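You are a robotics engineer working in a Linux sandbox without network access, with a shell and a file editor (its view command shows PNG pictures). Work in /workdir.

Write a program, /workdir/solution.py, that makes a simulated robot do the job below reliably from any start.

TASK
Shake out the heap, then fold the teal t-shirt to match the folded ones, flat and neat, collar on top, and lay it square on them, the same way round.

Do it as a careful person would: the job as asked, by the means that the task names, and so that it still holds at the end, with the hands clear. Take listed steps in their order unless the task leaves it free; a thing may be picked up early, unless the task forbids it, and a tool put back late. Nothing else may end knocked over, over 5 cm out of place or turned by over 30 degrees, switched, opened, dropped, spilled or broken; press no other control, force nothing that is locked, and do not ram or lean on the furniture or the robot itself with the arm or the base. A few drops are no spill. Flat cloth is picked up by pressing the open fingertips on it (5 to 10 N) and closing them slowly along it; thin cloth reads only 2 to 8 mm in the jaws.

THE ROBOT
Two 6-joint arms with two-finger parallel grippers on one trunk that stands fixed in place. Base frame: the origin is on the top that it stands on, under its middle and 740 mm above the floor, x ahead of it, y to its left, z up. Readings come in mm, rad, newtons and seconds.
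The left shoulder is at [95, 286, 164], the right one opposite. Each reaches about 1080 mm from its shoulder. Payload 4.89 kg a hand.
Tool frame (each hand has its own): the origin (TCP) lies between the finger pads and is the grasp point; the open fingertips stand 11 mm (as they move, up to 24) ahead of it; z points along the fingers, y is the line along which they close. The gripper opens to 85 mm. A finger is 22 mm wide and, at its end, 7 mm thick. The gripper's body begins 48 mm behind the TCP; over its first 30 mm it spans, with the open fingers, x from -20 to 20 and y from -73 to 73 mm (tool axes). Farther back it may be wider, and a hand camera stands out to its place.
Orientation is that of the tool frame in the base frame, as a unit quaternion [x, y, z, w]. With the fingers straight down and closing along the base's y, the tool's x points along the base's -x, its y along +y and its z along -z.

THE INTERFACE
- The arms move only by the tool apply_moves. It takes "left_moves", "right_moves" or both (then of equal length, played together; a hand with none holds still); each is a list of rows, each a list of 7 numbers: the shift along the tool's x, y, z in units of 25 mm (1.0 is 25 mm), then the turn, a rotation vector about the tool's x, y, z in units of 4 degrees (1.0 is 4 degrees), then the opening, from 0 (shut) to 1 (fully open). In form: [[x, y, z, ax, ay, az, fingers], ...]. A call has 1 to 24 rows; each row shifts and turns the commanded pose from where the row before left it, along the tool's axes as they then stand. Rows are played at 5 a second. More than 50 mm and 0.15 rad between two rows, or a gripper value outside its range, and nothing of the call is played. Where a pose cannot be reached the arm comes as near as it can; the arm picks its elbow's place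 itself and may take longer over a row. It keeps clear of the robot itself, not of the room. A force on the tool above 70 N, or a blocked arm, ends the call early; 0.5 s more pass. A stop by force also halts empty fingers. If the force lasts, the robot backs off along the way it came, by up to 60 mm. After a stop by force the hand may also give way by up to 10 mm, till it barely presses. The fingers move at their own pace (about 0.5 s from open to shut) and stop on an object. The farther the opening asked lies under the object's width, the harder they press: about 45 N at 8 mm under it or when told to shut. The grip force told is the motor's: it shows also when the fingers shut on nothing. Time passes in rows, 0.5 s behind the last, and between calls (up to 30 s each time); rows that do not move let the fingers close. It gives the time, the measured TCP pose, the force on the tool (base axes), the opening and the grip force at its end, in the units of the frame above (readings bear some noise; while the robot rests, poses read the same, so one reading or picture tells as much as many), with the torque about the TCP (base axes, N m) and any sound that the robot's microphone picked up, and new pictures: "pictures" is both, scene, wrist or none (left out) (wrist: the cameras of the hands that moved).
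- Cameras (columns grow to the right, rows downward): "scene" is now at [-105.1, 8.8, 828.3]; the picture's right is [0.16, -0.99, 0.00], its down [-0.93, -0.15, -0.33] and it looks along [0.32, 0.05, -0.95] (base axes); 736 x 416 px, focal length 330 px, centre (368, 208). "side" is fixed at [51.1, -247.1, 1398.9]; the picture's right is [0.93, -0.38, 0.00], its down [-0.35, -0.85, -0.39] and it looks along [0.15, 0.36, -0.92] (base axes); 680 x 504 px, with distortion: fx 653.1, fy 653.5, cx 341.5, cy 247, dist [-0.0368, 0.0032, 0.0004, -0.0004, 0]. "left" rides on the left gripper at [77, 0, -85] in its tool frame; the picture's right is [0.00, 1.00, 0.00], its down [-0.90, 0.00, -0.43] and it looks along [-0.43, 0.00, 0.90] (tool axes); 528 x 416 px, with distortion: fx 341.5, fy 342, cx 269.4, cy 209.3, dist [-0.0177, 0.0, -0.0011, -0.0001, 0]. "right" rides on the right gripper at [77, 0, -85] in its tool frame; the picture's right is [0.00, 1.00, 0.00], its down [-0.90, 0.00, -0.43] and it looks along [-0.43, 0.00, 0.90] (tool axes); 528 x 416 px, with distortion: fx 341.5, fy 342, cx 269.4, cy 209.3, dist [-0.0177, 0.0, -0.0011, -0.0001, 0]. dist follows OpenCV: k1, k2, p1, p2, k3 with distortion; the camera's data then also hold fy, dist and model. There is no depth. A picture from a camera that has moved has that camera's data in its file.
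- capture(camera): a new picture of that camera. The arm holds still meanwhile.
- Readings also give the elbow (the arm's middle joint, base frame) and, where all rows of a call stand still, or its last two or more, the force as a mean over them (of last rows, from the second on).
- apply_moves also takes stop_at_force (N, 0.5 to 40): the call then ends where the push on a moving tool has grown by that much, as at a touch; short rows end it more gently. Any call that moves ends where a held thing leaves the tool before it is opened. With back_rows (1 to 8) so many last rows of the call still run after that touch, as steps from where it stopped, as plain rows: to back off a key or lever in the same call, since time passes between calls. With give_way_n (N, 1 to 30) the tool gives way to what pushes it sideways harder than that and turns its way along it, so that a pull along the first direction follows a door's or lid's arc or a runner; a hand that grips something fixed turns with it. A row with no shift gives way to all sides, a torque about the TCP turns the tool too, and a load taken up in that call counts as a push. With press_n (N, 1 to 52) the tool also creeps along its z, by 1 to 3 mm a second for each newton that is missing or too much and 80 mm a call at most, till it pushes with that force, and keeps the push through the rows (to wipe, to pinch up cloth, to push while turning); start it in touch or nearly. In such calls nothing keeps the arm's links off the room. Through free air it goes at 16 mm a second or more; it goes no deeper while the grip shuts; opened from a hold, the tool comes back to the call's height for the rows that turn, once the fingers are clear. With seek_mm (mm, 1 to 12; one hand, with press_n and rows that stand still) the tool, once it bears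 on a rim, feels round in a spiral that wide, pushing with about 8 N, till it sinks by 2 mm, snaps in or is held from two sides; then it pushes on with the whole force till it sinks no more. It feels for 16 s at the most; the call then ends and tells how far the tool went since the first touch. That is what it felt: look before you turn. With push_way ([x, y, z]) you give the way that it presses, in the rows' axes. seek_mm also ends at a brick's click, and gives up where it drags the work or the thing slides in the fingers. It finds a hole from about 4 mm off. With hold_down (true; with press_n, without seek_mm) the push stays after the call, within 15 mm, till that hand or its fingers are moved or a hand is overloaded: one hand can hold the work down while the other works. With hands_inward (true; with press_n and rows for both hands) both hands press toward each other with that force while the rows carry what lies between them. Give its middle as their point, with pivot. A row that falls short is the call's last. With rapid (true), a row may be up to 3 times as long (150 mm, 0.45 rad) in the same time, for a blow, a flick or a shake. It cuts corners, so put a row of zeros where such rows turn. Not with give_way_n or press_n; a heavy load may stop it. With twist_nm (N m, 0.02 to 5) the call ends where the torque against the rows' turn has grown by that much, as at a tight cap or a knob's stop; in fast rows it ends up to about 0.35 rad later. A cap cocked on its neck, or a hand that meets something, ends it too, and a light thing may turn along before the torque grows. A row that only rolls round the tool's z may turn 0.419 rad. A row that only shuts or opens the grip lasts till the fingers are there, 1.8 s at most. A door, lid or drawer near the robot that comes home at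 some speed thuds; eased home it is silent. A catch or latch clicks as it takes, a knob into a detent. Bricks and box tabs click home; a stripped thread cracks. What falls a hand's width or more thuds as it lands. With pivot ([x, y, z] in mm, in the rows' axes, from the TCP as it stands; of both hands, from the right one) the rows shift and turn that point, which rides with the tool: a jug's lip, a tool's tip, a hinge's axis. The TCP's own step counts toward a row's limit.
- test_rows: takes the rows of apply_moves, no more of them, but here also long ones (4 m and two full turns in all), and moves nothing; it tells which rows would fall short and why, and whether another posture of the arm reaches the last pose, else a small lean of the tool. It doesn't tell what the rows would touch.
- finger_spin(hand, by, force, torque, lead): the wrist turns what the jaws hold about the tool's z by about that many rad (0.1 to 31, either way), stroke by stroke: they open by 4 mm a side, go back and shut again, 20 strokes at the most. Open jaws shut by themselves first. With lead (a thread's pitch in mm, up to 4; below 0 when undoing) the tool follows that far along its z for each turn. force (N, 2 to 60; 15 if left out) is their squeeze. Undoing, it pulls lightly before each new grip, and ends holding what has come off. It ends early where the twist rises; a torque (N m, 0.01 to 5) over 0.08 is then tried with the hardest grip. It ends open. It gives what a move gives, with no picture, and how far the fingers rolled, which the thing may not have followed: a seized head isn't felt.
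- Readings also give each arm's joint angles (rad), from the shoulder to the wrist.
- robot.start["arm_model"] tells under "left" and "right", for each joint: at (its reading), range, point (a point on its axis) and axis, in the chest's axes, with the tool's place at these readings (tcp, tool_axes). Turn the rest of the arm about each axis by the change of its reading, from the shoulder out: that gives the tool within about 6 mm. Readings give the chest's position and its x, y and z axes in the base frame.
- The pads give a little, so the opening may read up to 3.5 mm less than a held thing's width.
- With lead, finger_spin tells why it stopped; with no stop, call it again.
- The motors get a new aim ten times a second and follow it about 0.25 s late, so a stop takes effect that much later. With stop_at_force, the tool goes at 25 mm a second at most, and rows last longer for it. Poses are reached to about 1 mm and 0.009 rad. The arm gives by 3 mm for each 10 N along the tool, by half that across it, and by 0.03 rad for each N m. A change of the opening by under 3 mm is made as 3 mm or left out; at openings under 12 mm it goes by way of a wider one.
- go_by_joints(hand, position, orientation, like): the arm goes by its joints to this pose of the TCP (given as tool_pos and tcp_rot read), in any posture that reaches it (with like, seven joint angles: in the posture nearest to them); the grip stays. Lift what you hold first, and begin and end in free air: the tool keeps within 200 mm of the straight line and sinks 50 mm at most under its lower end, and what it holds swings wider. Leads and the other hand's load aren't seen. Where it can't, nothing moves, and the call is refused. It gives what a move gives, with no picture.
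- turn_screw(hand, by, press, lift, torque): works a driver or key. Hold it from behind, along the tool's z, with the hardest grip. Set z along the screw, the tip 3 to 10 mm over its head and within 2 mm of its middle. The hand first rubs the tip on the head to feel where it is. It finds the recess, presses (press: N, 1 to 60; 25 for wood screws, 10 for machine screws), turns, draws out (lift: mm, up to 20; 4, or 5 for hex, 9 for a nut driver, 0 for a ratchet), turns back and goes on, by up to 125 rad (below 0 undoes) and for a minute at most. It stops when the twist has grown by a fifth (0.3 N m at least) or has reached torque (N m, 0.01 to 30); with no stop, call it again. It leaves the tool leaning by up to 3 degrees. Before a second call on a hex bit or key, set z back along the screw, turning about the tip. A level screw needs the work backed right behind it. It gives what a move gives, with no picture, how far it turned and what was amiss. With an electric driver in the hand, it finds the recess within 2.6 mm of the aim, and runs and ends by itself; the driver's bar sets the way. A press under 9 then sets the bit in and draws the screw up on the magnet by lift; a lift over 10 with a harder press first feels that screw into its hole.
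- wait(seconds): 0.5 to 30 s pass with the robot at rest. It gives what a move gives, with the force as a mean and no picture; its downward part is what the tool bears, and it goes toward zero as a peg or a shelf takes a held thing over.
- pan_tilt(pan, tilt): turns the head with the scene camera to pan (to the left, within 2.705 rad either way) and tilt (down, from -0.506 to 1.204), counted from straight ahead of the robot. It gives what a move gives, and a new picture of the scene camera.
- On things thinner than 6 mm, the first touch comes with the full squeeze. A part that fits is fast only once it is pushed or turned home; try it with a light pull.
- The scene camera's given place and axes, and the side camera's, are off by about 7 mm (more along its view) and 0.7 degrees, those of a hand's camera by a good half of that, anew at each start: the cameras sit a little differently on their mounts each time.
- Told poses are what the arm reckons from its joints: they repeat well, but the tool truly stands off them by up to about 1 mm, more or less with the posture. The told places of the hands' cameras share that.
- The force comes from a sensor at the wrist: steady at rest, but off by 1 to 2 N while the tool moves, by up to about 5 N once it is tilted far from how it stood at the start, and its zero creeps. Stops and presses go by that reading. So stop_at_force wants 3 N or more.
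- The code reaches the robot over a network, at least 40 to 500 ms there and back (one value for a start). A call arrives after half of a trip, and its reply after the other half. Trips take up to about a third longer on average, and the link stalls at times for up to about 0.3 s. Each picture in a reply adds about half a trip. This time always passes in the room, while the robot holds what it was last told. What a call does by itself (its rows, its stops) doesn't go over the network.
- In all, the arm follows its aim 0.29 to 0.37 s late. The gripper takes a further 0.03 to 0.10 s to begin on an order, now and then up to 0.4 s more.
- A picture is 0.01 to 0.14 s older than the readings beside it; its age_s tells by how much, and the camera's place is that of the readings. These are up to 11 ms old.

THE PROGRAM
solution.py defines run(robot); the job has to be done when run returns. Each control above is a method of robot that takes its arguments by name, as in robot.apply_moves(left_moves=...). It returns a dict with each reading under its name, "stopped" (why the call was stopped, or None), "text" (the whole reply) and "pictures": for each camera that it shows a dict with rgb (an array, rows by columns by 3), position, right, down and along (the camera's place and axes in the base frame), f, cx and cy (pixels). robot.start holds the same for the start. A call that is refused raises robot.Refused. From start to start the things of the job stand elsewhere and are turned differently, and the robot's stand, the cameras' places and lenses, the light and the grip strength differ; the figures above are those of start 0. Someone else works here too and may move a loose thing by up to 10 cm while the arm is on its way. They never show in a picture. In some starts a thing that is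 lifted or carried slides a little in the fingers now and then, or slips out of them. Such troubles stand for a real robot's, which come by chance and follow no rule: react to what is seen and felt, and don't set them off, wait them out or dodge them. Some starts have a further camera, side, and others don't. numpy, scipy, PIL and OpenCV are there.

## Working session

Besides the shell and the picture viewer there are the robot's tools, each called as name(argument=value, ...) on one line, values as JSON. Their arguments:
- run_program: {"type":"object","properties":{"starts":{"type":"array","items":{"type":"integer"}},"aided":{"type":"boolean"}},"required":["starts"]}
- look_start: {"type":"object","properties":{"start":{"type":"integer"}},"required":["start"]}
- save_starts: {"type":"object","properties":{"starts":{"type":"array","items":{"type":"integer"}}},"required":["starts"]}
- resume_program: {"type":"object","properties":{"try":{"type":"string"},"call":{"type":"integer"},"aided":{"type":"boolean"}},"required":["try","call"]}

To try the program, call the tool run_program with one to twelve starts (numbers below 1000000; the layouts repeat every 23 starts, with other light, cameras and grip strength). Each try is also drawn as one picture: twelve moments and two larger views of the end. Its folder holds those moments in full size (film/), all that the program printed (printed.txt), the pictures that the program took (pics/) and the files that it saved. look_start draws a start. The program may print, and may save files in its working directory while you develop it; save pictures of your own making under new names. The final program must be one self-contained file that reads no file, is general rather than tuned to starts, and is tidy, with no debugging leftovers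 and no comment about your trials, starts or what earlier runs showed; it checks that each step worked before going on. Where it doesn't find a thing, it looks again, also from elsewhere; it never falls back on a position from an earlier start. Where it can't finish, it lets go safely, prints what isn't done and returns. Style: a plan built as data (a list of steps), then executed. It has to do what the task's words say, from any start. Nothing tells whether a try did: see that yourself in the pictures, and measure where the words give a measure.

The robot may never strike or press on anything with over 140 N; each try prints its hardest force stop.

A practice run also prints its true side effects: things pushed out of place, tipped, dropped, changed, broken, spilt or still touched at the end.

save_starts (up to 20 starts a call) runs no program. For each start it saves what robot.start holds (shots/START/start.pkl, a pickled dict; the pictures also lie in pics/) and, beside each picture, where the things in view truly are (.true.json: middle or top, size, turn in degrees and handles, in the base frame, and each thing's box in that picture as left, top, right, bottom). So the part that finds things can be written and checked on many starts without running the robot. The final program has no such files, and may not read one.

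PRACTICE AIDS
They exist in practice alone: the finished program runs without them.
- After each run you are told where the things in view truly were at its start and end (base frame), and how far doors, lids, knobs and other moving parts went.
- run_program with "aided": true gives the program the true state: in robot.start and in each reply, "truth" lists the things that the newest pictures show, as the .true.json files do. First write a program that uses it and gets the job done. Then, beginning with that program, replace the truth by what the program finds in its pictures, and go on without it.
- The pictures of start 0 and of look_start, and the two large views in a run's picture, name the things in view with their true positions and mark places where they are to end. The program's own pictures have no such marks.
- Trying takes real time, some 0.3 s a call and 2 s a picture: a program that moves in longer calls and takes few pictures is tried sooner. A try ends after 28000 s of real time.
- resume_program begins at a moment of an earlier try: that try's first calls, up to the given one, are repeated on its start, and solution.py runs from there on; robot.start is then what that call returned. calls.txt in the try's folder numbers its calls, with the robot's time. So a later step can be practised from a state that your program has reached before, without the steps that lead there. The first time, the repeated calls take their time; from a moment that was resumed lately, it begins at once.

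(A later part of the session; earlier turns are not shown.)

```bash
cd /workdir; cat src/i_ways.py
```

```text
# ---------------------------------------------------------------- the ways that the job needs
# Where both hands hold one edge, their ways come as (left, right).

PINCH_OPENING, PINCH_FORCE, STACK_OPENING = 42.0, 7.0, 38.0
HANG_HEIGHT, FULL_STRETCH, FAR_END = 520.0, 285.0, 200.0
FOLD_LINE, FOLD_LEAN = 104.0, 0.6
EDGE_TURNS, TURNS_ROUND, EITHER_WAY = (0.0, 0.35, -0.35), (0.0, 0.8, -0.8, 1.57), (0.0, np.pi)
SPREAD_ENDS = ((-260, 230), (-260, 150), (-260, 105), (-160, 130), (-70, 130))

Hold = collections.namedtuple("Hold", "frame half height yaws")


def corner_turns(sense):
    """A corner may be pinched across either of its edges, or between them."""
    return tuple(sense * np.pi / 4 * np.arange(3))


def pinch_at(point, yaw, height=6.0):
    return Station(at(point, height), yaw, pinch=True)


def hold_of(points, height, yaws):
    """The hold of two hands at these points, the left one first."""
    span = points[0] - points[1]
    return Hold(Frame(np.mean(points, 0), bearing(span) - np.pi / 2), norm(span[:2]) / 2, height, np.array(yaws))


def abreast(frame, yaws, stops):
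    """Ways of both hands side by side. A stop is (along, height, half span, wrists' lean apart, fingers' lean ahead)."""
    return [[Station(at(frame([along, side * half]), height), yaw, np.array([0.3 * apart + ahead, -side * apart]) @ frame.axes)
             for along, height, half, apart, ahead in stops] for side, yaw in zip((1, -1), yaws)]


def chained(*pairs):
    return [[station for pair in pairs for station in pair[k]] for k in range(2)]


def swung(start, end):
    """Ways that carry both hands from one hold to another."""
    turn = wrap(end.frame.angle - start.frame.angle)
    pairs = []
    for share in np.linspace(0, 1, 3 + int(max(abs(turn), *abs(end.yaws - start.yaws)) / 0.9)):
        origin, half, height, yaws = ((1 - share) * a + share * b for a, b in
                                      zip((start.frame.origin, *start[1:]), (end.frame.origin, *end[1:])))
        pairs.append(abreast(Frame(origin, start.frame.angle + share * turn), yaws, [(0, height, half, 0.1 + 0.15 * share, 0)]))
    return chained(*pairs)


def leaving(way, toward):
    """A way with a last station that draws the opened fingers off the cloth."""
    return way + [way[-1]._replace(tip=way[-1].tip + at(25 * toward, 65))]


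def hanging_ways(start, frame, yaws, slack, stretched):
    """From a hold to hanging the shirt over a frame with slack, and on to a stretch; both as half spans."""
    high = Hold(frame, slack, HANG_HEIGHT, np.array(yaws))
    return chained(swung(start, high), abreast(frame, yaws, [(0, HANG_HEIGHT, stretched, 0.25, 0)]))


def lifting_ways(lane, grips, yaws):
    """From pinching any two points to hanging the shirt over the lane."""
    start = hold_of(grips, 130, yaws)
    return chained([[pinch_at(grip, yaw)] for grip, yaw in zip(grips, yaws)],
                   hanging_ways(start, Frame(lane([FAR_END - 70, 0]), lane.angle), start.yaws + wrap(lane.angle - start.frame.angle),
                                np.clip(start.half - 8, 70, FULL_STRETCH - 30), FULL_STRETCH))


def spreading_ways(lane, yaws, half, end, end_half):
    """Lays the hanging shirt down toward the robot, so that what hangs lowest lies at the lane's far end."""
    start = FAR_END + HANG_HEIGHT - (480 if half < 210 else 420)
    end, end_half = max(end, start - HANG_HEIGHT + 25), min(half, end_half)
    halves = (half, min(half, end_half + 100), min(half, end_half + 15), end_half)
    stops = [(along, HANG_HEIGHT - start + along, span, 0.2, 0) for along, span in zip(np.linspace(start, end, 4), halves)]
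    return [leaving(way, -lane.axes[0]) for way in abreast(lane, yaws, stops + [(end, 20, end_half, 0.15, 0)])]


def bed_ways(bed, yaws, half):
    """Lays the shirt that hangs by its shoulders on its bed, hem first."""
    end = 251 - 0.43 * half
    stops = ((end - 445, 465, half, 0.2, 0), (end - 245, 262, half, 0.2, 0), (end - 110, 122, half, 0.15, -0.2), (end, 14, half, 0.05, -0.5))
    return [leaving(way, bed.axes[0]) for way in abreast(bed, yaws, stops)]


def shoulder_ways(bed, points, yaws, final_yaws, half):
    """From a hold on the shoulders to hanging the shirt over its bed and laying it there."""
    return chained(hanging_ways(hold_of(points, 130, yaws), Frame(bed([-40, 0]), bed.angle), final_yaws, half - 18, half + 25),
                   bed_ways(bed, final_yaws, half))


def plan_shoulders(site, bed, grips, yaws, half, down):
    """Poses for taking the shirt by its shoulders and laying it on its bed; down points from them into the shirt.

    Where the arms would have to cross, one hand first carries its shoulder round the other one: its poses come first."""
    start = hold_of(grips, 0, yaws)
    square = start.yaws + wrap(2 * (start.frame.angle + np.pi / 2 - start.yaws)) / 2
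    pinches = [[pinch_at(grip, yaw)] for grip, yaw in zip(grips, yaws)]
    if abs(wrap(start.frame.angle)) < 2.1:
        ways = shoulder_ways(bed, grips, yaws, square + wrap(bed.angle - start.frame.angle), half)
        _, poses = site.plan(chained(pinches, ways), [EDGE_TURNS] * 2, HANDS)
        if poses:
            return None, poses
    found = []
    for first, second in ((0, 1), (1, 0)):
        points, halfway, turns = np.array(grips), np.array(yaws), [EDGE_TURNS] * 2
        points[first] = grips[second] + 170 * down
        angle = hold_of(points, 0, yaws).frame.angle
        turn = wrap(angle - start.frame.angle) + wrap(bed.angle - angle)
        halfway[first] += turn / 2
        ways = shoulder_ways(bed, points, halfway, square + turn, half)
        carried = [Station(at(grips[first], 100), yaws[first]), Station(at(points[first], 130), halfway[first])]
        _, lead = site.plan([pinches[first] + carried + ways[first][1:]], turns, (HANDS[first],))
        if lead and abs(wrap(angle)) < 2.1:
            turns[first] = (yaw_of(lead[HANDS[first]][0][1]) - yaws[first],)
            cost, poses = site.plan(chained([ways[k][:1] if k == first else pinches[k] for k in range(2)], ways), turns, HANDS)
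            if poses:
                found.append((cost, first, {hand: stops[:2] + poses[hand][:1] for hand, stops in lead.items()}, poses))
    return min(found)[2:] if found else (None, None)


def fold_way(start, end, yaw, rest_height):
    """Carries an edge over in an arc a little flatter than the flap's own."""
    toward, length = unit(end - start), norm(end - start)
    top = 0.36 * length
    arc = ((0.17, 0.7 * top + 6, -0.2), (0.5, top + 6, 0.2), (0.8, 0.6 * top + rest_height, 0.7), (1, rest_height, 1))
    return leaving([pinch_at(start, yaw)] + [Station(at(start + share * length * toward, z), yaw, -toward * FOLD_LEAN * lean)
                                             for share, z, lean in arc], toward)


def side_ways(shirt, side, grips, line=FOLD_LINE):
    """Folds the points grips of one side, as (along, out), over the line; with the turns that their pinches allow."""
    return ([fold_way(shirt([along, side * out]), shirt([along, side * (2 * line - out + 8)]), shirt.angle, 16)
             for along, out in grips], [corner_turns(side) if along < -190 else EDGE_TURNS for along, _ in grips])


def half_ways(shirt, grips, top):
    """Folds the hem, held at grips, up to the top."""
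    return ([fold_way(shirt(grip), shirt([top - 28, grip[1]]), shirt.angle + np.pi / 2, 26) for grip in grips],
            [corner_turns(-np.sign(grip[1])) for grip in grips])


def stack_ways(fold, target, length):
    """Turns the packet over like a page, from the frame at the middle of its fold to the one on the pile."""
    yaws = np.full(2, fold.angle + np.pi / 2)
    turned = yaws + wrap(target.angle - fold.angle)
    taken = [[pinch_at(fold([10, side * 80]), yaws[0], 22), Station(at(fold([74, side * 80]), 170), yaws[0])] for side in (1, -1)]
    carried = swung(Hold(Frame(fold([124, 0]), fold.angle), 80, 335, yaws), Hold(Frame(target([-length - 15, 0]), target.angle), 80, 335, turned))
    laid = abreast(target, turned, [(along, PILE_TOP + z, 80, 0, -FOLD_LEAN * lean)
                                    for along, z, lean in ((2 - length, length - 10, 0), (-152, 140, 0.3), (-62, 60, 0.7), (-8, 18, 1))])
    return [leaving(way, target.axes[0]) for way in chained(taken, carried, laid)], [(0.0, -0.6), (0.0, 0.6)]


# ---------------------------------------------------------------- choosing where to work

WORK_MIDDLE, HEADINGS = np.array([330.0, 0.0]), np.radians(np.arange(-120, 121, 5))
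SLEEVE_GRIPS = np.array([[120.0, 251.0], [85.0, 229.0], [165.0, 192.0], [50.0, 205.0], [20.0, 163.0], [-20.0, 161.0]])
CORNER_GRIP, SHOULDER_GRIP = np.array([-218.0, 155.0]), np.array([190.0, 138.0])
HEM_GRIPS = np.array([[-222.0, 88.0], [-222.0, -88.0]])
LANE_EDGE = np.array([[FAR_END + 10, 0], [FAR_END + 10, 190], [40, 220], [-80, 140], [-220, 100], [-220, 0]])


def both_sides(points, step=None):
    points = np.atleast_2d(points) if step is None else resampled(points, step)
    return np.vstack([points, points * [1, -1]])


def spread_over(edge):
    """Points on a closed edge and all over its inside."""
    return np.vstack([edge * share for share in (1.0, 0.75, 0.5, 0.2)])


def ranked_frames(site, needs, angles):
    """Frames that meet needs best. A need is (distances, points, margin wanted, lack that costs 1)."""
    cells = np.argwhere((site.free > 90) & (norm(GRID - WORK_MIDDLE) < 380))
    cells = cells[(cells % 3 == 0).all(1)]
    origins, found = GRID[tuple(cells.T)], []
    for angle in angles:
        cost = 0.3 * angle ** 2 + (norm(origins - WORK_MIDDLE) / 280) ** 2
        for distances, points, margin, lack in needs:
            spots = cells[:, None] + np.round(Frame((0, 0), angle)(points) / CELL).astype(int)
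            least = distances[tuple(np.clip(spots, 0, np.array(distances.shape) - 1).T)].min(0)
            cost += (np.maximum(0, margin - least) / lack) ** 2
        for _ in range(4):
            best = np.argmin(cost)
            found.append((cost[best], Frame(origins[best], angle)))
            cost = np.where(norm(origins - origins[best]) < 16, np.inf, cost)
    return sorted(found, key=lambda entry: entry[0])


def cheapest(frames, efforts, enough=4):
    """The frame that costs least once the arms' efforts there are counted in, or None."""
    found = []
    for cost, frame in frames[:120]:
        if len(found) >= enough or (found and cost > min(found)[0] - 0.5):
            break
        for effort in efforts(frame):
            cost += 0.25 * effort
            if effort >= 100:
                break
        else:
            found.append((cost, len(found), frame))
    return min(found)[2] if found else None


def first_effort(site, options, penalty, hands=None):
    """The effort of the first of several (ways, turns) that fits, each later one costing a penalty more."""
    for rank, (ways, turns) in enumerate(options):
        effort = site.plan(ways, turns, hands)[0]
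        if effort < 100:
            return effort + rank * penalty
    return 100.0


def choose_lane(site):
    """Where the shirt is shaken out and spread."""
    def efforts(lane):
        yaws = np.full(2, lane.angle + np.pi / 2)
        yield site.plan(lifting_ways(lane, lane(both_sides([FAR_END - 40, 140])), yaws), [EDGE_TURNS] * 2, HANDS)[0]
        for half in (155, 270):
            yield 0.5 * first_effort(site, ((spreading_ways(lane, yaws, half, *end), [EITHER_WAY] * 2) for end in SPREAD_ENDS[1:]), 3, HANDS)

    edge, far = both_sides(LANE_EDGE, 35), both_sides(LANE_EDGE[:3], 35)
    needs = [(site.table, edge, 22, 20), (site.board, far, 25, 35), (site.board, edge, 0, 45),
             (site.posts, far, 70, 35), (site.posts, spread_over(edge), 0, 45)]
    return cheapest(ranked_frames(site, needs, HEADINGS[abs(HEADINGS) < 1.1]), efforts)


def choose_bed(site):
    """Where the shirt is laid flat and folded."""
    def efforts(bed):
        yield site.plan(bed_ways(bed, np.full(2, bed.angle + np.pi / 2), 140), [EITHER_WAY] * 2, HANDS)[0]
        yield site.plan(*half_ways(bed, HEM_GRIPS, 234))[0]
        for side in (1, -1):
            free = [grip for grip in SLEEVE_GRIPS if site.takes_pinch(bed(grip * [1, side]), bed.axes[1], PINCH_OPENING)]
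            yield first_effort(site, (side_ways(bed, side, [grip, CORNER_GRIP]) for grip in free[:3]), 2)
        yield site.plan(*stack_ways(bed, Frame(site.pile([119, 0]), site.pile.angle), 238))[0]

    body, sleeves, strip = both_sides(HALF_EDGE[8:], 30), both_sides(HALF_EDGE[4:9], 30), rim(np.array([234.0, 112.0]), 30)
    grips = both_sides([SHOULDER_GRIP, CORNER_GRIP])
    needs = [(site.table, np.vstack([body, grips]), 25, 15), (site.table, both_sides(HALF_EDGE[2]), -10, 15), (site.table, sleeves, 0, 50),
             (site.board, strip, 4, 10), (site.board, body, 5, 25), (site.board, sleeves, 5, 120), (site.board, grips, 30, 15),
             (site.posts, spread_over(np.vstack([body, sleeves])), 10, 5), (site.free, np.vstack([body, sleeves]), 45, 70)]
    return cheapest(ranked_frames(site, needs, HEADINGS[abs(wrap(HEADINGS - site.pile.angle)) < 2.45]), efforts)
```

```bash
cd /workdir; cat src/j_job.py
```

```text
# ---------------------------------------------------------------- the job

BODY = both_sides(HALF_EDGE[8:11], 12)
HEM = resampled(np.array([[-234.0, 150.0], [-234.0, -150.0]]), 12)
SHOULDERS = both_sides(HALF_EDGE[:5], 12)
SHOULDER_ARCS, NECK_MISFIT, STICKS_OUT = (150, 132, 114), 2.9, 128.0
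SPREAD_TURNS = (0.0, 0.0, 0.0, 0.0, np.pi / 2, 0.0, 0.0, -np.pi / 2)


class Spoilt(Trouble):
    """The shirt lies so that trying the same step again is of no use."""


class Sight:
    """The shirt as it was seen from above."""

    def __init__(self, view, cloth):
        self.view, self.cloth = view, cloth
        self.line, self.depth = outline(cloth), depth_in(cloth)

    def grip_at(self, point):
        """A place for a pinch just inside a point of the outline."""
        return GRID[self.cloth & (norm(GRID - point) < 22)].mean(0)

    def tangent(self, index):
        return unit(self.line[(index + 8) % len(self.line)] - self.line[(index - 8) % len(self.line)])

    def ink(self):
        return area(grown(self.cloth, -8) & self.view.seen & ~self.view.teal & ~self.view.wood)

    def peaks(self, score, apart):
        """Indices on the outline with the highest scores, each well apart from those before it."""
        while np.isfinite(score.max()):
            index = int(np.argmax(score))
            yield index
            score = np.where(norm(self.line - self.line[index]) < apart, -np.inf, score)


class Job(Eyes):
    """The steps of the job. Each checks what it began with or left, and raises Trouble where that is amiss."""

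    def __init__(self, robot):
        super().__init__(robot)
        self.site = self.lane = self.bed = self.shirt = self.sight = self.region = None
        self.lowest, self.spreads, self.lays = 0.0, 0, 0

    # looking

    def cloth_in(self, view, near):
        """The shirt's mask in a view: the teal near a place that is not the pile's."""
        cloths = [blob for blob in blobs(solid(view.hide(self.site.pile_box)) & (self.site.table > -120)) if area(blob) > 2500]
        if not cloths:
            raise Trouble("the shirt is not seen")
        return max(cloths, key=lambda blob: area(blob & (norm(GRID - near) < 300)) + 0.01 * area(blob))

    def expect(self, frame, shape):
        points = frame(resampled(np.vstack([shape, shape[:1]]), 70))
        self.region = points[sample(self.site.table, points) > -40]

    def see(self, height=4.0):
        """The shirt, seen anew unless it has not been touched since."""
        if self.sight is None:
            if self.region is None:
                self.travel(ASIDE, opening=dict.fromkeys(HANDS, 1.0))
                rough = self.cloth_in(self.head_view((300, 0, 0), 15.0), self.lane.origin)
                self.region = outline(grown(hull(rough), 60), 70)
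            points, self.region = self.region, None
            view = self.look(points, height)
            cloth = self.cloth_in(view, points.mean(0))
            unseen = grown(cloth, 8) & ~view.seen & (self.site.free > 12) & (self.site.board > 30)
            if area(unseen) > 500:
                view.add(self.look(GRID[unseen].mean(0) + rim(np.array([120, 120]), 60), height).hide(self.site.pile_box))
                cloth = self.cloth_in(view, points.mean(0))
            self.sight, self.region = Sight(view, cloth), outline(grown(hull(cloth), 30), 70)
        return self.sight

    def measure_pile(self, places):
        for place in places:
            pile = measure_pile(self.look(place + rim(PILE_HALF + 45, 60), PILE_TOP - 5))
            if pile is not None:
                return pile
        raise Trouble("the pile is not seen")

    # handling

    def holds(self, hand):
        return self.opening[hand] == 0 and self.width(hand) > 1.0

    def check_hold(self, hands):
        if not all(self.holds(hand) for hand in hands):
            raise Trouble("the cloth is not in the fingers")

    def pinch(self, poses, opening=PINCH_OPENING, others=ASIDE, floor=120.0):
        """Pinches the cloth at the first of each hand's poses, and returns the rest of them."""
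        if poses is None:
            raise Trouble("the arms have no room to take the cloth there")
        self.sight = None
        hover = {hand: (stops[0][0] + HOVER * UP, stops[0][1]) for hand, stops in poses.items()}
        self.travel({**others, **hover}, floor, opening=dict.fromkeys(poses, opening / 85))
        self.go(legs(poses, None, 1))
        self.send({hand: [[0] * 6 + [opening / 85]] * 2 + [[0] * 7] for hand in poses}, press_n=PINCH_FORCE)
        self.check_hold(poses)
        return legs(poses, 1)

    def put(self, poses, speed):
        """Carries the cloth through the poses, lets go at the last but one and draws off to the last."""
        self.go(legs(poses, None, -1), speed=speed)
        self.grip(dict.fromkeys(poses, 0.4))
        self.go(legs(poses, -1))

    def hang(self, poses):
        """Lifts the shirt through the poses, draws it taut on the way to the last of them and shakes it.

        Returns half the span at which it was taut."""
        self.go(legs(poses, None, -1), speed=350)
        self.check_hold(HANDS)
        self.go(legs(poses, -1), stop_at_force=3, speed=60)
        self.check_hold(HANDS)
        span = self.tip("left") - self.tip("right")
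        stroke = at(-90 * perp(unit(span[:2])), 30)
        if self.track_room(self.lines({hand: [(self.place(hand) + stroke, self.axes(hand))] for hand in HANDS})) < 0:
            stroke = 80 * UP
        shifts = [0 * stroke] + [stroke, 0 * stroke, -stroke, 0 * stroke] * 2 + [0 * stroke] * 2
        self.send({hand: [[*self.axes(hand).T @ shift / 25, 0, 0, 0, 0] for shift in [-10 * SIDE[hand] * unit(span)] + shifts]
                   for hand in HANDS}, rapid=True)
        self.check_hold(HANDS)
        return norm(span) / 2

    def lay(self, poses):
        self.go(legs(poses, None, 1), rest=3)
        self.check_hold(HANDS)
        self.put(legs(poses, 1), 240)

    def let_go(self):
        """Lowers what the hands hold onto the table, opens them and lifts them off it."""
        holding = tuple(hand for hand in HANDS if self.holds(hand) and self.tip(hand)[2] > 150)
        shut = [hand for hand in HANDS if self.opening[hand] < 0.9]
        with contextlib.suppress(Trouble):
            if holding:
                self.region, self.lowest = None, self.lane.angle
                middle = np.mean([self.tip(hand)[:2] for hand in holding], 0)
                for end in (-60, 30):
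                    poses = self.onward(holding, [[Station(at(0.7 * (self.tip(hand)[:2] - middle) + self.lane([along, 0]), z), self.yaw(hand))
                                                   for along, z in ((FAR_END - 80, self.tip(hand)[2]), (end, 70))] for hand in holding], TURNS_ROUND)
                    if poses:
                        self.go(poses)
                        break
        with contextlib.suppress(Trouble):
            if shut:
                self.sight = None
                self.grip(dict.fromkeys(shut, 0.5))
                self.shift({hand: max(5.0, 150 - self.tip(hand)[2]) * UP for hand in shut})

    # the steps

    def survey(self):
        self.keep_off = self.sight = None
        self.travel(ASIDE, opening=dict.fromkeys(HANDS, 1.0))
        view = self.head_view((300, 0, 0), 0.0)
        table, rough = find_table(view), find_pile(view.level(PILE_TOP - 5))
        places = ([] if rough is None else [rough.origin]) + [np.array([330.0, y]) for y in (400, -400, 0)]
        self.site = Site(table, self.measure_pile(places))
        self.keep_off = self.site.pile_rods
        self.lane, self.bed = choose_lane(self.site), choose_bed(self.site)
        if self.lane is None or self.bed is None:
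            raise Trouble("no place on the table is fit for folding")
        self.lowest, self.region = self.lane.angle, outline(grown(hull(self.cloth_in(view, self.lane.origin)), 60), 70)

    def corner_grips(self, sight, direction):
        """Pinches at the corners that lie farthest in a direction, as (score, place, yaw, turns)."""
        score = sight.line @ heading(direction) + 30 * bends(sight.line, 20.0)
        score = np.where(sample(self.site.free, sight.line) > 5, score, -np.inf)
        for index in itertools.islice(sight.peaks(score, 40), 6):
            grip, yaw = sight.grip_at(sight.line[index]), bearing(sight.tangent(index))
            turns = [turn for turn in TURNS_ROUND if self.site.takes_pinch(grip, perp(heading(yaw + turn)), PINCH_OPENING)]
            if turns:
                yield score[index], grip, yaw, turns

    def fetch(self, sight):
        """Takes the shirt wherever one hand can, and lifts it; it is let down on the lane."""
        depth = np.minimum(sight.depth + 15, self.site.free - 15)
        spots = GRID[depth >= min(25.0, depth.max())]
        for spot in spots[self.dice.integers(len(spots), size=12)]:
            _, poses = self.site.plan([[pinch_at(spot, 0.0, 12), Station(at(spot, 380), 0.0)]], [TURNS_ROUND])
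            if poses:
                self.go(self.pinch(poses), speed=350)
                break
        raise Trouble("the shirt cannot be taken with both hands")

    def shake_out(self):
        """Takes the shirt by the two corners that hung lowest, stretches it, shakes it and spreads it out."""
        sight = self.see()
        direction = self.lowest + SPREAD_TURNS[self.spreads % len(SPREAD_TURNS)]
        pairs = [pair for pair in itertools.product(*(self.corner_grips(sight, direction + side * 0.9) for side in (1, -1)))
                 if norm(pair[0][1] - pair[1][1]) > 110]
        for pair in sorted(pairs, key=lambda pair: -pair[0][0] - pair[1][0])[:8]:
            _, grips, yaws, turns = zip(*sorted(pair, key=lambda corner: -corner[1] @ perp(heading(self.lane.angle / 2))))
            _, poses = self.site.plan(lifting_ways(self.lane, np.array(grips), yaws), turns, HANDS)
            if poses:
                break
        else:
            return self.fetch(sight)
        self.spreads, self.lays = self.spreads + 1, 0
        half = self.hang(self.pinch(poses)) - 8
        for end in SPREAD_ENDS:
            ways = spreading_ways(self.lane, [self.yaw(hand) for hand in HANDS], half, *end)
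            if all(sample(self.site.free, way[-2].tip) > 20 for way in ways):
                poses = self.onward(HANDS, ways, TURNS_ROUND[:3])
                if poses:
                    self.expect(self.lane, np.vstack([LANE_EDGE, LANE_EDGE[::-1] * [1, -1]]) * [1.12, 1.25])
                    self.lowest = self.lane.angle
                    return self.lay(poses)
        raise Trouble("the arms have no room to spread the shirt")

    def lay_flat(self):
        """Takes the shirt by its shoulders, shakes it and lays it face down on its bed."""
        sight = self.see()
        printed = find_print(sight.view, sight.cloth)
        neck, misfit = find_neck(sight.line, printed)
        if misfit > NECK_MISFIT or self.lays >= 3:
            raise Spoilt("the shoulders do not show")
        sense = -1 if sight.ink() > 300 else 1
        for arc in SHOULDER_ARCS:
            spots = [(neck + side * sense * int(arc / CELL)) % len(sight.line) for side in (1, -1)]
            inward = np.array([perp(sight.tangent(spot)) for spot in spots])
            grips, half = sight.line[spots] + 8 * inward, 0.94 * arc
            if all(self.site.takes_pinch(grip, way, PINCH_OPENING) for grip, way in zip(grips, inward)):
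                lead, poses = plan_shoulders(self.site, self.bed, grips, [bearing(sight.tangent(spot)) for spot in spots], half,
                                             sense * perp(unit(grips[0] - grips[1])))
                if poses:
                    break
        else:
            raise Spoilt("the shoulders cannot be taken")
        self.lays += 1
        if lead:
            self.go(self.pinch(lead), speed=200)
            self.pinch({hand: stops for hand, stops in poses.items() if hand not in lead}, others={}, floor=200.0)
        else:
            self.pinch(poses)
        planned = bed_ways(self.bed, (0, 0), half)
        count = len(planned[0])
        actual = bed_ways(self.bed, (0, 0), self.hang(legs(poses, 1, -count)) - 3)
        self.expect(self.bed, EDGE * 1.06)
        self.lowest = self.bed.angle + np.pi
        self.lay({hand: [(place + new.tip - old.tip, axes) for (place, axes), new, old in zip(poses[hand][-count:], *ways)]
                  for hand, *ways in zip(HANDS, actual, planned)})
        self.shirt = self.bed

    def refit(self, sight, model):
        """Fits the shirt's frame to the points of a model that lie on the open table; returns their misses."""
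        clear = depth_in(sight.view.seen)
        for scale in (20.0, 8.0):
            points = model[(sample(self.site.free, self.shirt(model)) > 5) & (sample(clear, self.shirt(model)) > 8)]
            if len(points) < 10:
                raise Spoilt("too little of the shirt is seen")
            self.shirt, misses = fit_edge(sight.depth, points, self.shirt, scale)
        return misses

    def flatness(self, sight):
        misses = self.refit(sight, np.vstack([BODY, HEM, SHOULDERS]))
        local = self.shirt.local(sight.line)
        sleeves = [filled(self.shirt(np.array([[190, 175], [122, 262], [42, 213], [48, 175]]) * [1, side])) for side in (1, -1)]
        return (np.percentile(np.abs(misses), 85), np.ptp(local[abs(local[:, 1]) < 70, 0]), sight.ink(),
                min(area(sleeve & (sight.cloth | ~sight.view.seen | (self.site.table < 0))) / area(sleeve) for sleeve in sleeves))

    def check_flat(self):
        miss, length, ink, sleeve = self.flatness(self.see())
        if miss > 15 or length < 445 or ink > 300 or sleeve < 0.25:
            raise Spoilt("the shirt does not lie flat and face down")

    def loose_grips(self, sight, side):
        """For the upper and the lower part of one side, where it sticks out beyond its fold: places to take it, best first."""
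        local, found = self.shirt.local(sight.line) * [1, side], []
        for region, slant in ((local[:, 0] > -70, 0.15), (local[:, 0] <= -70, -0.25)):
            score = np.where(region & (local[:, 1] > STICKS_OUT), local @ [slant, 1], -np.inf)
            grips = (sight.grip_at(sight.line[index]) for index in sight.peaks(score, 25))
            found.append([self.shirt.local(grip) * [1, side] for grip in
                          itertools.islice((grip for grip in grips if self.site.takes_pinch(grip, self.shirt.axes[1], PINCH_OPENING)), 4)])
        return [grips for grips in found if grips]

    def fold_side(self, side):
        for attempt in range(4):
            sight = self.see(8.0)
            model = np.vstack([BODY, HEM, SHOULDERS])
            self.refit(sight, model[(abs(model[:, 1]) < 90) | ((side == -1) & (model[:, 1] > 0))])
            found = self.loose_grips(sight, side)
            if not found:
                return
            pairs = sorted(itertools.product(*map(enumerate, found)), key=lambda pair: sum(rank for rank, _ in pair))
            options = [[grip for _, grip in pair] for pair in pairs[:6]] + [[grip] for grips in found for grip in grips[:2]]
            plans = (self.site.plan(*side_ways(self.shirt, side, grips))[1] for grips in options)
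            self.put(self.pinch(next((poses for poses in plans if poses), None)), 140)
        raise Spoilt("the side does not stay folded")

    def fold_half(self):
        sight = self.see(8.0)
        local = self.shirt.local(sight.line)
        lower = local[(local[:, 0] > -215) & (local[:, 0] < -150)]
        if not len(lower):
            raise Spoilt("the hem is not where it should be")
        hems = [local[(abs(local[:, 1] - across) < 12) & (local[:, 0] < 0)] for across in (lower[:, 1].max() - 22, lower[:, 1].min() + 22)]
        grips = np.array([hem.mean(0) + [9, 0] for hem in hems])
        self.put(self.pinch(self.site.plan(*half_ways(self.shirt, grips, local[:, 0].max()))[1]), 160)
        self.expect(self.shirt, CORNERS * [150, 140] + [117, 0])

    def stack(self):
        self.site = Site(self.site.table, self.measure_pile([self.site.pile.origin]))
        self.keep_off = self.site.pile_rods
        sight = self.see(14.0)
        middle, misses = fit_edge(sight.depth, rim(np.array([117.0, 107.0]), 10), Frame(self.shirt([117, 0]), self.shirt.angle))
        local = middle.local(sight.line)
        fold, top = (np.median(local[(abs(local[:, 1]) < 80) & (end * local[:, 0] > 0), 0]) for end in (-1, 1))
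        ways, turns = stack_ways(Frame(middle([fold, 0]), middle.angle), Frame(self.site.pile([119, 0]), self.site.pile.angle), 238)
        poses = self.pinch(self.site.plan(ways, turns)[1], STACK_OPENING)
        self.go(legs(poses, None, -5), speed=180, rest=2)
        self.put(legs(poses, -5), 120)

    def check_stack(self):
        view = self.look(self.site.pile(rim(PILE_HALF + 45, 60)), PILE_TOP + 15)

    def clear(self):
        self.travel(REST, opening=dict.fromkeys(HANDS, 1.0))


Step = collections.namedtuple("Step", "name action tries back")
PLAN = [
    Step("survey the table", Job.survey, 3, "survey the table"),
    Step("shake out the shirt", Job.shake_out, 5, "survey the table"),
    Step("lay it face down", Job.lay_flat, 2, "shake out the shirt"),
    Step("check that it lies flat", Job.check_flat, 2, "lay it face down"),
    Step("fold the right side in", lambda job: job.fold_side(-1), 3, "shake out the shirt"),
    Step("fold the left side in", lambda job: job.fold_side(1), 3, "shake out the shirt"),
    Step("fold it in half", Job.fold_half, 3, "shake out the shirt"),
    Step("lay it on the pile", Job.stack, 3, "shake out the shirt"),
    Step("check it on the pile", Job.check_stack, 3, "shake out the shirt"),
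]
TIME_LIMIT, MOST_TROUBLES = 1500.0, 80


def run(robot):
    job, names = Job(robot), [step.name for step in PLAN]
    index, tries, troubles = 0, 0, 0
    while index < len(PLAN) and troubles < MOST_TROUBLES and job.now["clock"] < TIME_LIMIT:
        step = PLAN[index]
        try:
            step.action(job)
            index, tries = index + 1, 0
        except Trouble as trouble:
            print(f"{step.name}: {trouble}")
            job.let_go()
            tries, troubles = tries + 1, troubles + 1
            if isinstance(trouble, Spoilt) or tries >= step.tries:
                index, tries = names.index(step.back), 0
    job.let_go()
    with contextlib.suppress(Trouble):
        job.clear()
    if index < len(PLAN):
        print("Not done: " + "; ".join(names[index:]))
```

```bash
cd /workdir; cat dev/dbg.py dev/tail.py dev/mock.py dev/lib.py dev/v2.py dev/t4.py dev/planshow.py dev/t5.py
```

```text
import time as _time, pickle as _pickle, os as _os, re as _re, sys as _sys
_T0 = _time.time(); _LOG = open("log.txt", "w"); _N = [0]
START = int(_re.findall(r"start(\d+)", _os.getcwd() + "start11")[0])
def log(*a):
    _print(*[np.round(x, 1).tolist() if isinstance(x, np.ndarray) else round(x, 2) if isinstance(x, float) else x for x in a], file=_LOG, flush=True)
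_print = print
def print(*a): log("!!", *a); _print(*a)
_call = Arms.call
def _fr(f): return None if f is None else (*f.origin.tolist(), f.angle)
def _logged(self, control, **arguments):
    r = _call(self, control, **arguments); _N[0] += 1
    f = _sys._getframe(1); names = []
    while f and f.f_code.co_name != "run":
        if f.f_code.co_name not in ("send", "play", "<module>", "picture", "<dictcomp>", "<listcomp>", "<lambda>", "go", "view", "wrapped"): names.append(f.f_code.co_name)
        f = f.f_back
    s = f"#{_N[0]} t={r['clock']:.1f} real={_time.time()-_T0:.0f} cpu={_time.process_time():.0f} {arguments.get('camera','')} {'<'.join(names)}"
    if control != "capture":
        for h in HANDS:
            if h + "_moves" in arguments or control == "wait":
                s += f" | {h[0]} {np.round(self.tip(h)).astype(int).tolist()} F{r[h+'_ft_force']} w{r[h+'_width']}"
    if r["stopped"]: s += " STOP " + r["stopped"][:70]
    for l in r.get("text", "").splitlines():
        if "out of reach" in l: s += " SHORT " + l[:10] + l[l.find("(row"):]
    log(s)
    for c, p in (r.get("pictures") or {}).items():
        site = getattr(self, "site", None)
        _pickle.dump(dict(p, names=names, frames={k: _fr(getattr(self, k, None)) for k in ("lane", "bed", "shirt")}, pile=site and _fr(site.pile),
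                          state={k: v for k, v in r.items() if k not in ("pictures", "text")}), open(f"p{_N[0]:03d}_{c}.pkl", "wb"))
    t = truth(r)
    if t and r.get("pictures"): log("     truth", t["own_corners"], "neck", t["neck"], "open", t["lies_open"], "top", t["top_z"])
    return r
Arms.call = _logged
def truth(r, name="teal t-shirt"):
    T = r.get("truth") or []
    for t in (T if isinstance(T, list) else T["things"]):
        if t["name"] == name: return t

def _watch(owner, name, show):
    inner = owner[name] if isinstance(owner, dict) else getattr(owner, name)
    def wrapped(*a, **k):
        r = inner(*a, **k); log("    ", name, show(r, *a)); return r
    owner.__setitem__(name, wrapped) if isinstance(owner, dict) else setattr(owner, name, wrapped)
_watch(globals(), "find_neck", lambda r, line, printed=None: f"{line[r[0]].round()} misfit {r[1]:.1f} print {printed is not None}")
_watch(globals(), "choose_bed", lambda r, site: r and (r.origin, round(np.degrees(r.angle))))
_watch(globals(), "choose_lane", lambda r, site: r and (r.origin, round(np.degrees(r.angle))))
_watch(globals(), "plan_shoulders", lambda r, *a: (r[0] and list(r[0]), r[1] is not None))
_watch(Job, "flatness", lambda r, *a: np.round(r, 2).tolist())
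_watch(Job, "hang", lambda r, *a: round(r))

_run = run
def run(robot):
    try:
        _run(robot)
    except Exception:
        import traceback
        log(traceback.format_exc()); print("EXC", traceback.format_exc().strip().splitlines()[-1])
"""Stand-in for the robot with painted pictures: checks control flow and that calls are well formed."""
import os, runpy, time
exec(open('/workdir/dev/lib.py').read())
def texture(f):
    v=load(f); m=max(blobs(solid(v)),key=lambda b:area(b&(norm(GRID-[380,-60])<200))); return v.rgb,m
class Mock:
    class Refused(Exception): pass
    def __init__(s, n):
        s.start=pickle.load(open(f'/workdir/shots/{n}/start.pkl','rb')); s.st=dict(s.start); s.eyes=Eyes(s)
        v,table,s.pile=site_of(n); s.bg=np.where((table>0)[...,None],np.uint8([170,125,80]),np.uint8([130,125,125]))
        m=solid(v)&~filled(s.pile(CORNERS*(PILE_HALF+45)))&(table>0); s.cloth=[(blobs(m)[0],(50,125,125))]
        s.D=texture('/workdir/runs/012_start14/p025_right.pkl'); s.sides=set(); s.cam=dict(s.start['pictures']['scene']); s.cpu=time.process_time()
    def out(s,**k): return {**s.st,'pictures':{},'stopped':None,**k}
    def frames(s):
        f=sys._getframe(); d={}
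        while f: d.setdefault(f.f_code.co_name,f.f_locals); f=f.f_back
        return d
    def released(s):
        d=s.frames(); job=d['run']['job']; T=(50,125,125)
        if 'shake_out' in d:
            F=Frame(job.lane([-35,0]),job.lane.angle); m=filled(F(EDGE*[1,1])); P=F.local(GRID); m&=(P[...,0]>-130)&(job.site.posts>0)
            s.cloth=[(m,T)]+([(filled(F(GEM+[GEM_AT,0])),(120,70,170))] if int(os.environ.get('UP',1)) else [])
        elif 'lay_flat' in d: s.F=Frame(job.bed.origin+[4,-6],job.bed.angle+.03); s.sides=set(); s.cloth=[(filled(s.F(EDGE)),T)]
        elif 'fold_side' in d:
            s.sides.add(d['fold_side']['side']); E=EDGE.copy(); E[:,1]=np.clip(E[:,1],-107 if -1 in s.sides else -999,107 if 1 in s.sides else 999); s.cloth=[(filled(s.F(E)),T)]
        elif 'fold_half' in d: s.cloth=[(filled(s.F(CORNERS*[117,107]+[117,0])),T)]
        elif 'stack' in d: s.cloth=[]
    def apply_moves(s,**k):
        lim=3 if k.get('rapid') else 1; opened=False
        for h in HANDS:
            rows=k.get(h+'_moves')
            if not rows: continue
            assert len(rows)<=24
            p=np.array(s.st[h+'_tool_pos'],float); R=Rotation.from_quat(s.st[h+'_tcp_rot']).as_matrix()
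            for r in rows:
                r=np.array(r); assert norm(r[:3])*25<=50*lim and np.radians(norm(r[3:6])*4)<=0.15*lim and 0<=r[6]<=1, r
                p=p+R@r[:3]*25*(0.45 if 'stop_at_force' in k else 1); R=R@spin(np.radians(r[3:6]*4)*(0.45 if 'stop_at_force' in k else 1))
            q=inverse(h,p,R)[0]; opened|=s.st[h+'_width']<10 and rows[-1][6]>0
            s.st.update({h+'_tool_pos':p.tolist(),h+'_tcp_rot':Rotation.from_matrix(R).as_quat().tolist(),h+'_joint angles':np.insert(q,2,0).tolist(),h+'_width':max(4.5,85*rows[-1][6])})
            n=len(rows)
        s.st['clock']+=0.7+0.2*n
        if opened: s.released()
        return s.out(stopped='force' if 'stop_at_force' in k else None)
    def render(s,cam):
        d=s.frames()
        top=s.bg.copy()
        for m,c in s.cloth: top[m]=c[m] if np.ndim(c)==3 else c
        pile=np.zeros_like(top); pile[filled(s.pile(CORNERS*PILE_HALF))]=(50,125,125); pile[filled(s.pile(GEM*[-1,1]+[35,0]))]=(120,70,170)
        h,w=cam['rgb'].shape[:2]; u,v=np.meshgrid(np.arange(w),np.arange(h)); cam={**cam,'dist':[0.]*5,'fy':cam['f']}
        ray=np.asarray(cam['along'])+((u-cam['cx'])/cam['f'])[...,None]*cam['right']+((v-cam['cy'])/cam['f'])[...,None]*cam['down']
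        def at_z(im,z):
            P=cam['position']+ray*((z-cam['position'][2])/np.minimum(ray[...,2],-1e-3))[...,None]; c=((P[...,:2]-CORNER)/CELL).astype(np.float32)
            return cv2.remap(im,c[...,1],c[...,0],cv2.INTER_NEAREST)
        a,b=at_z(top,4),at_z(pile,45); cam['rgb']=np.where(b.any(-1,keepdims=True),b,a); return cam
    def capture(s,camera):
        m=s.eyes.mounts[camera]; p=np.array(s.st[camera+'_tool_pos']); R=Rotation.from_quat(s.st[camera+'_tcp_rot']).as_matrix()
        return s.out(pictures={camera:s.render({**m,'position':p+R@m['position'],**{k:R@m[k] for k in ('right','down','along')}})})
    def pan_tilt(s,pan,tilt):
        s.st['clock']+=1.4; a=np.array([np.cos(pan)*np.cos(tilt),np.sin(pan)*np.cos(tilt),-np.sin(tilt)]); r=np.array([np.sin(pan),-np.cos(pan),0])
        return s.out(pictures={'scene':s.render({**s.cam,'position':np.array(s.cam['position']),'along':a,'right':r,'down':np.cross(a,r)})})
    def wait(s,seconds): s.st['clock']+=seconds; return s.out()
if __name__=='__main__':
  for n in map(int,sys.argv[1:]):
    d=f'/tmp/mock/m_start{n}'; os.system(f'rm -rf {d}'); os.makedirs(d); os.chdir(d); t=time.process_time(); M=Mock(n)
    runpy.run_path('/workdir/solution.py')['run'](M)
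    print('==',n,'clock %.0f cpu %.0f'%(M.st['clock'],time.process_time()-t),flush=True)
import glob,sys,pickle,json
sys.path.insert(0,'/workdir/dev')
exec(''.join(open(f).read() for f in sorted(glob.glob('/workdir/src/[a-y]_*.py'))))
PILES = {0: (539.0, 343.0, 25.0), 1: (312.0, 255.0, 102.0), 2: (428.0, 330.0, 32.0), 3: (432.0, 304.0, 36.0), 4: (279.0, 285.0, 88.0), 5: (193.0, 215.0, 87.0), 6: (168.0, -214.0, -101.0), 7: (459.0, 195.0, 27.0), 8: (516.0, 322.0, 38.0), 9: (521.0, 280.0, 58.0), 10: (334.0, 252.0, 72.0), 11: (391.0, 395.0, 98.0), 12: (320.0, 317.0, 77.0), 13: (359.0, 317.0, 79.0), 14: (311.0, 369.0, 66.0), 15: (435.0, 225.0, 52.0), 16: (356.0, 333.0, 96.0), 17: (433.0, 185.0, 43.0), 18: (310.0, 472.0, 111.0), 19: (483.0, 198.0, 49.0), 20: (370.0, 362.0, 115.0), 21: (345.0, 370.0, 66.0), 22: (182.0, -212.0, -98.0)}
def pile_of(n): x,y,a=PILES[n%23]; return Frame((x,y),np.radians(a-90))
from mont import mont
class _R: pass
def load(f,z=4.0):
    p=pickle.load(open(f,'rb')); r=_R(); r.start=p['state']; return View(p,robot_cover(Hands(r),f.split('_')[-1][:-4],p),z)
def px(P): return np.round((np.asarray(P)[...,:2]-CORNER)[...,::-1]/CELL).astype(np.int32)
def draw(im,P,col=(0,0,255),closed=True): cv2.polylines(im,[px(P)],closed,col,1)
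def crop(im,x0,x1,y0,y1):
    (a,b),(c,d)=px([[x0,y0],[x1,y1]]); return im[max(b,0):d,max(a,0):c][::-1,::-1].copy()
def edge(im,m,col): cv2.drawContours(im,cv2.findContours(m.astype(np.uint8),cv2.RETR_LIST,cv2.CHAIN_APPROX_NONE)[0],-1,col,1)
def site_of(n):
    import os
    f=f'/workdir/runs/014_start{n}/p002_scene.pkl'
    if os.path.exists(f): v=load(f,0.)
    else:
        s=pickle.load(open(f'/workdir/shots/{n}/start.pkl','rb')); r=_R(); r.start=s; p=s['pictures']['scene']; v=View(p,robot_cover(Hands(r),'scene',p),0.)
    return v,find_table(v),pile_of(n)
def dataset(pat=''):
    import re
    un=lambda b:np.unpackbits(b)[:GRID.shape[0]*GRID.shape[1]].reshape(GRID.shape[:2])>0
    for key,d in pickle.load(open('/tmp/data.pkl','rb')).items():
        if d is None or not re.search(pat,key): continue
        v=View.__new__(View); v.__dict__.update(d['view']); v.rgb=cv2.imdecode(v.rgb,1)
        for k in ('teal','purple','wood','seen'): setattr(v,k,un(getattr(v,k)))
        yield key,v,un(d['cloth']),d['truth']
# usage: v2.py cols scale filter rundirs... : wrist views laid flat, with frames, outline and neck
exec(open('/workdir/dev/lib.py').read())
import os,re
cols,scale,flt=int(sys.argv[1]),float(sys.argv[2]),sys.argv[3]; ims=[];labs=[]; HALF=int(os.environ.get('HALF',300)); ROW=os.environ.get('ROW')
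def fr(t): return None if t is None else Frame(t[:2],t[2])
for pat in sys.argv[4:]:
  for d in sorted(glob.glob(pat if pat[0]=='/' else '/workdir/runs/'+pat),key=lambda d:(d.split('start')[0],int(d.split('start')[1]))):
    n0=len(ims)
    for f in sorted(glob.glob(d+'/p[0-9]*.pkl')):
        p=pickle.load(open(f,'rb')); name='<'.join(p['names'])
        if not re.search(flt,name): continue
        F={k:fr(v) for k,v in p['frames'].items()}; pile=fr(p['pile']); step=p['names'][-1]
        onpile='measure_pile' in name or 'check_stack' in name
        z=65. if 'check_stack' in name else 45. if onpile else 14. if step=='stack' else 4.
        v=load(f,z); im=v.rgb[...,::-1].copy(); lab=''
        C=pile if onpile else F['lane'] if step in('shake_out','find_corners','take_hold') else F['shirt']
        if C is None: C=Frame((330,0),0)
        if step=='shake_out':
            m=blobs(solid(v)&~filled(pile(CORNERS*(PILE_HALF+20))))[0]; L=outline(m); pr=find_print(v,m); i,s=find_neck(L,pr); lab=f'{"P" if pr else "-"}{s:.1f}'
            draw(im,L,(0,255,0)); cv2.circle(im,tuple(px(L[i]).tolist()),3,(0,0,255),-1)
            if pr: draw(im,pr([[234,52],[234,-52],[89,0]]),(255,255,255))
        elif onpile and pile: draw(im,pile(CORNERS*PILE_HALF),(0,255,255))
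        elif step=='check_flat': draw(im,C(EDGE),(0,255,255))
        elif step in('fold_side','fold_half','stack','tidy'): draw(im,C(CORNERS*[234,107]),(0,255,255))
        T=p['state'].get('truth') or []
        for t in (T if isinstance(T,list) else T['things']):
            if t['name']=='teal t-shirt':
                for j,P in enumerate(t['own_corners']+[t['neck']]): cv2.drawMarker(im,tuple(px(P).tolist()),[(0,0,255),(0,0,255),(0,255,255),(0,255,255),(255,0,255)][j],cv2.MARKER_CROSS,7,1)
                lab+=f" z{t['top_z']:.0f}"
        a=np.arange(HALF,-HALF,-2/scale); P=C(np.stack(np.meshgrid(a,a,indexing='ij'),-1)); c=((P-CORNER)/CELL).astype(np.float32)
        ims.append(cv2.remap(im,c[...,1],c[...,0],cv2.INTER_LINEAR)); labs.append(d.split('start')[1]+' #'+os.path.basename(f)[1:4].lstrip('0')+' '+step[:9]+' '+lab)
    if ROW:
        del ims[n0+cols:]; del labs[n0+cols:]
        while len(ims)<n0+cols: ims.append(np.zeros((9,9,3),np.uint8)); labs.append('')
mont(ims,'/workdir/dev/a.png',cols,1,labs)
exec(open('/workdir/dev/lib.py').read())
import time
for n in map(int,sys.argv[1:]):
    v,table,G=site_of(n); site=Site(table,G); t=time.time(); lane=choose_lane(site); t1=time.time(); bed=choose_bed(site)
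    im=v.rgb[...,::-1].copy(); draw(im,G(CORNERS*BOARD_HALF),(0,0,255))
    if bed: draw(im,bed(EDGE),(0,255,255))
    if lane: draw(im,lane(np.vstack([LANE_EDGE,LANE_EDGE[::-1]*[1,-1]])),(255,255,255))
    f=lambda F:F and '%.0f %s'%(np.degrees(F.angle),F.origin.astype(int))
    print(n,'lane',f(lane),'bed',f(bed),'%.0f+%.0fs'%(t1-t,time.time()-t1),flush=True)
    pickle.dump((crop(im,-200,700,-500,500),'%d bed %s lane %s'%(n,f(bed),lane and round(np.degrees(lane.angle)))),open(f'/tmp/plan{n}.pkl','wb'))
    pickle.dump([F and (F.origin,F.angle) for F in (lane,bed)],open(f'/tmp/frames{n}.pkl','wb'))
import sys,pickle; sys.path.insert(0,'/workdir/dev')
from mont import mont
d=[pickle.load(open(f'/tmp/plan{n}.pkl','rb')) for n in sys.argv[1:]]
mont([a for a,b in d],'/workdir/dev/a.png',4,0.9,[b for a,b in d])
exec(open('/workdir/dev/lib.py').read())
import time
def why(site,ways,turns=None,hands=HANDS):
    opts=[]; turns=turns or [(0.,)]*2
    for k,(h,way) in enumerate(zip(hands,ways)):
        o=[]; print([s.tip.astype(int).tolist() for s in way])
        for turn,flip in itertools.product(turns[k],(0,np.pi)):
            f=[choices(h,s._replace(yaw=s.yaw+turn+flip),site.pile_rods,ways[1-k][i][0] if len(ways)>1 else ASIDE[OTHER[h]][0]) for i,s in enumerate(way)]
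            print(h,round(turn,2),round(flip),[round(float(c.costs.min()),1) if len(c.costs) else 'X' for c in f])
            if all(len(c.costs) for c in f): o.append(f)
        opts.append(o)
    for pair in itertools.product(*opts):
        c,p=best_poses(dict(zip(hands,pair)),PARKED,44); print(round(c,1),p and passable(p,PARKED),end='; ')
    print()
```

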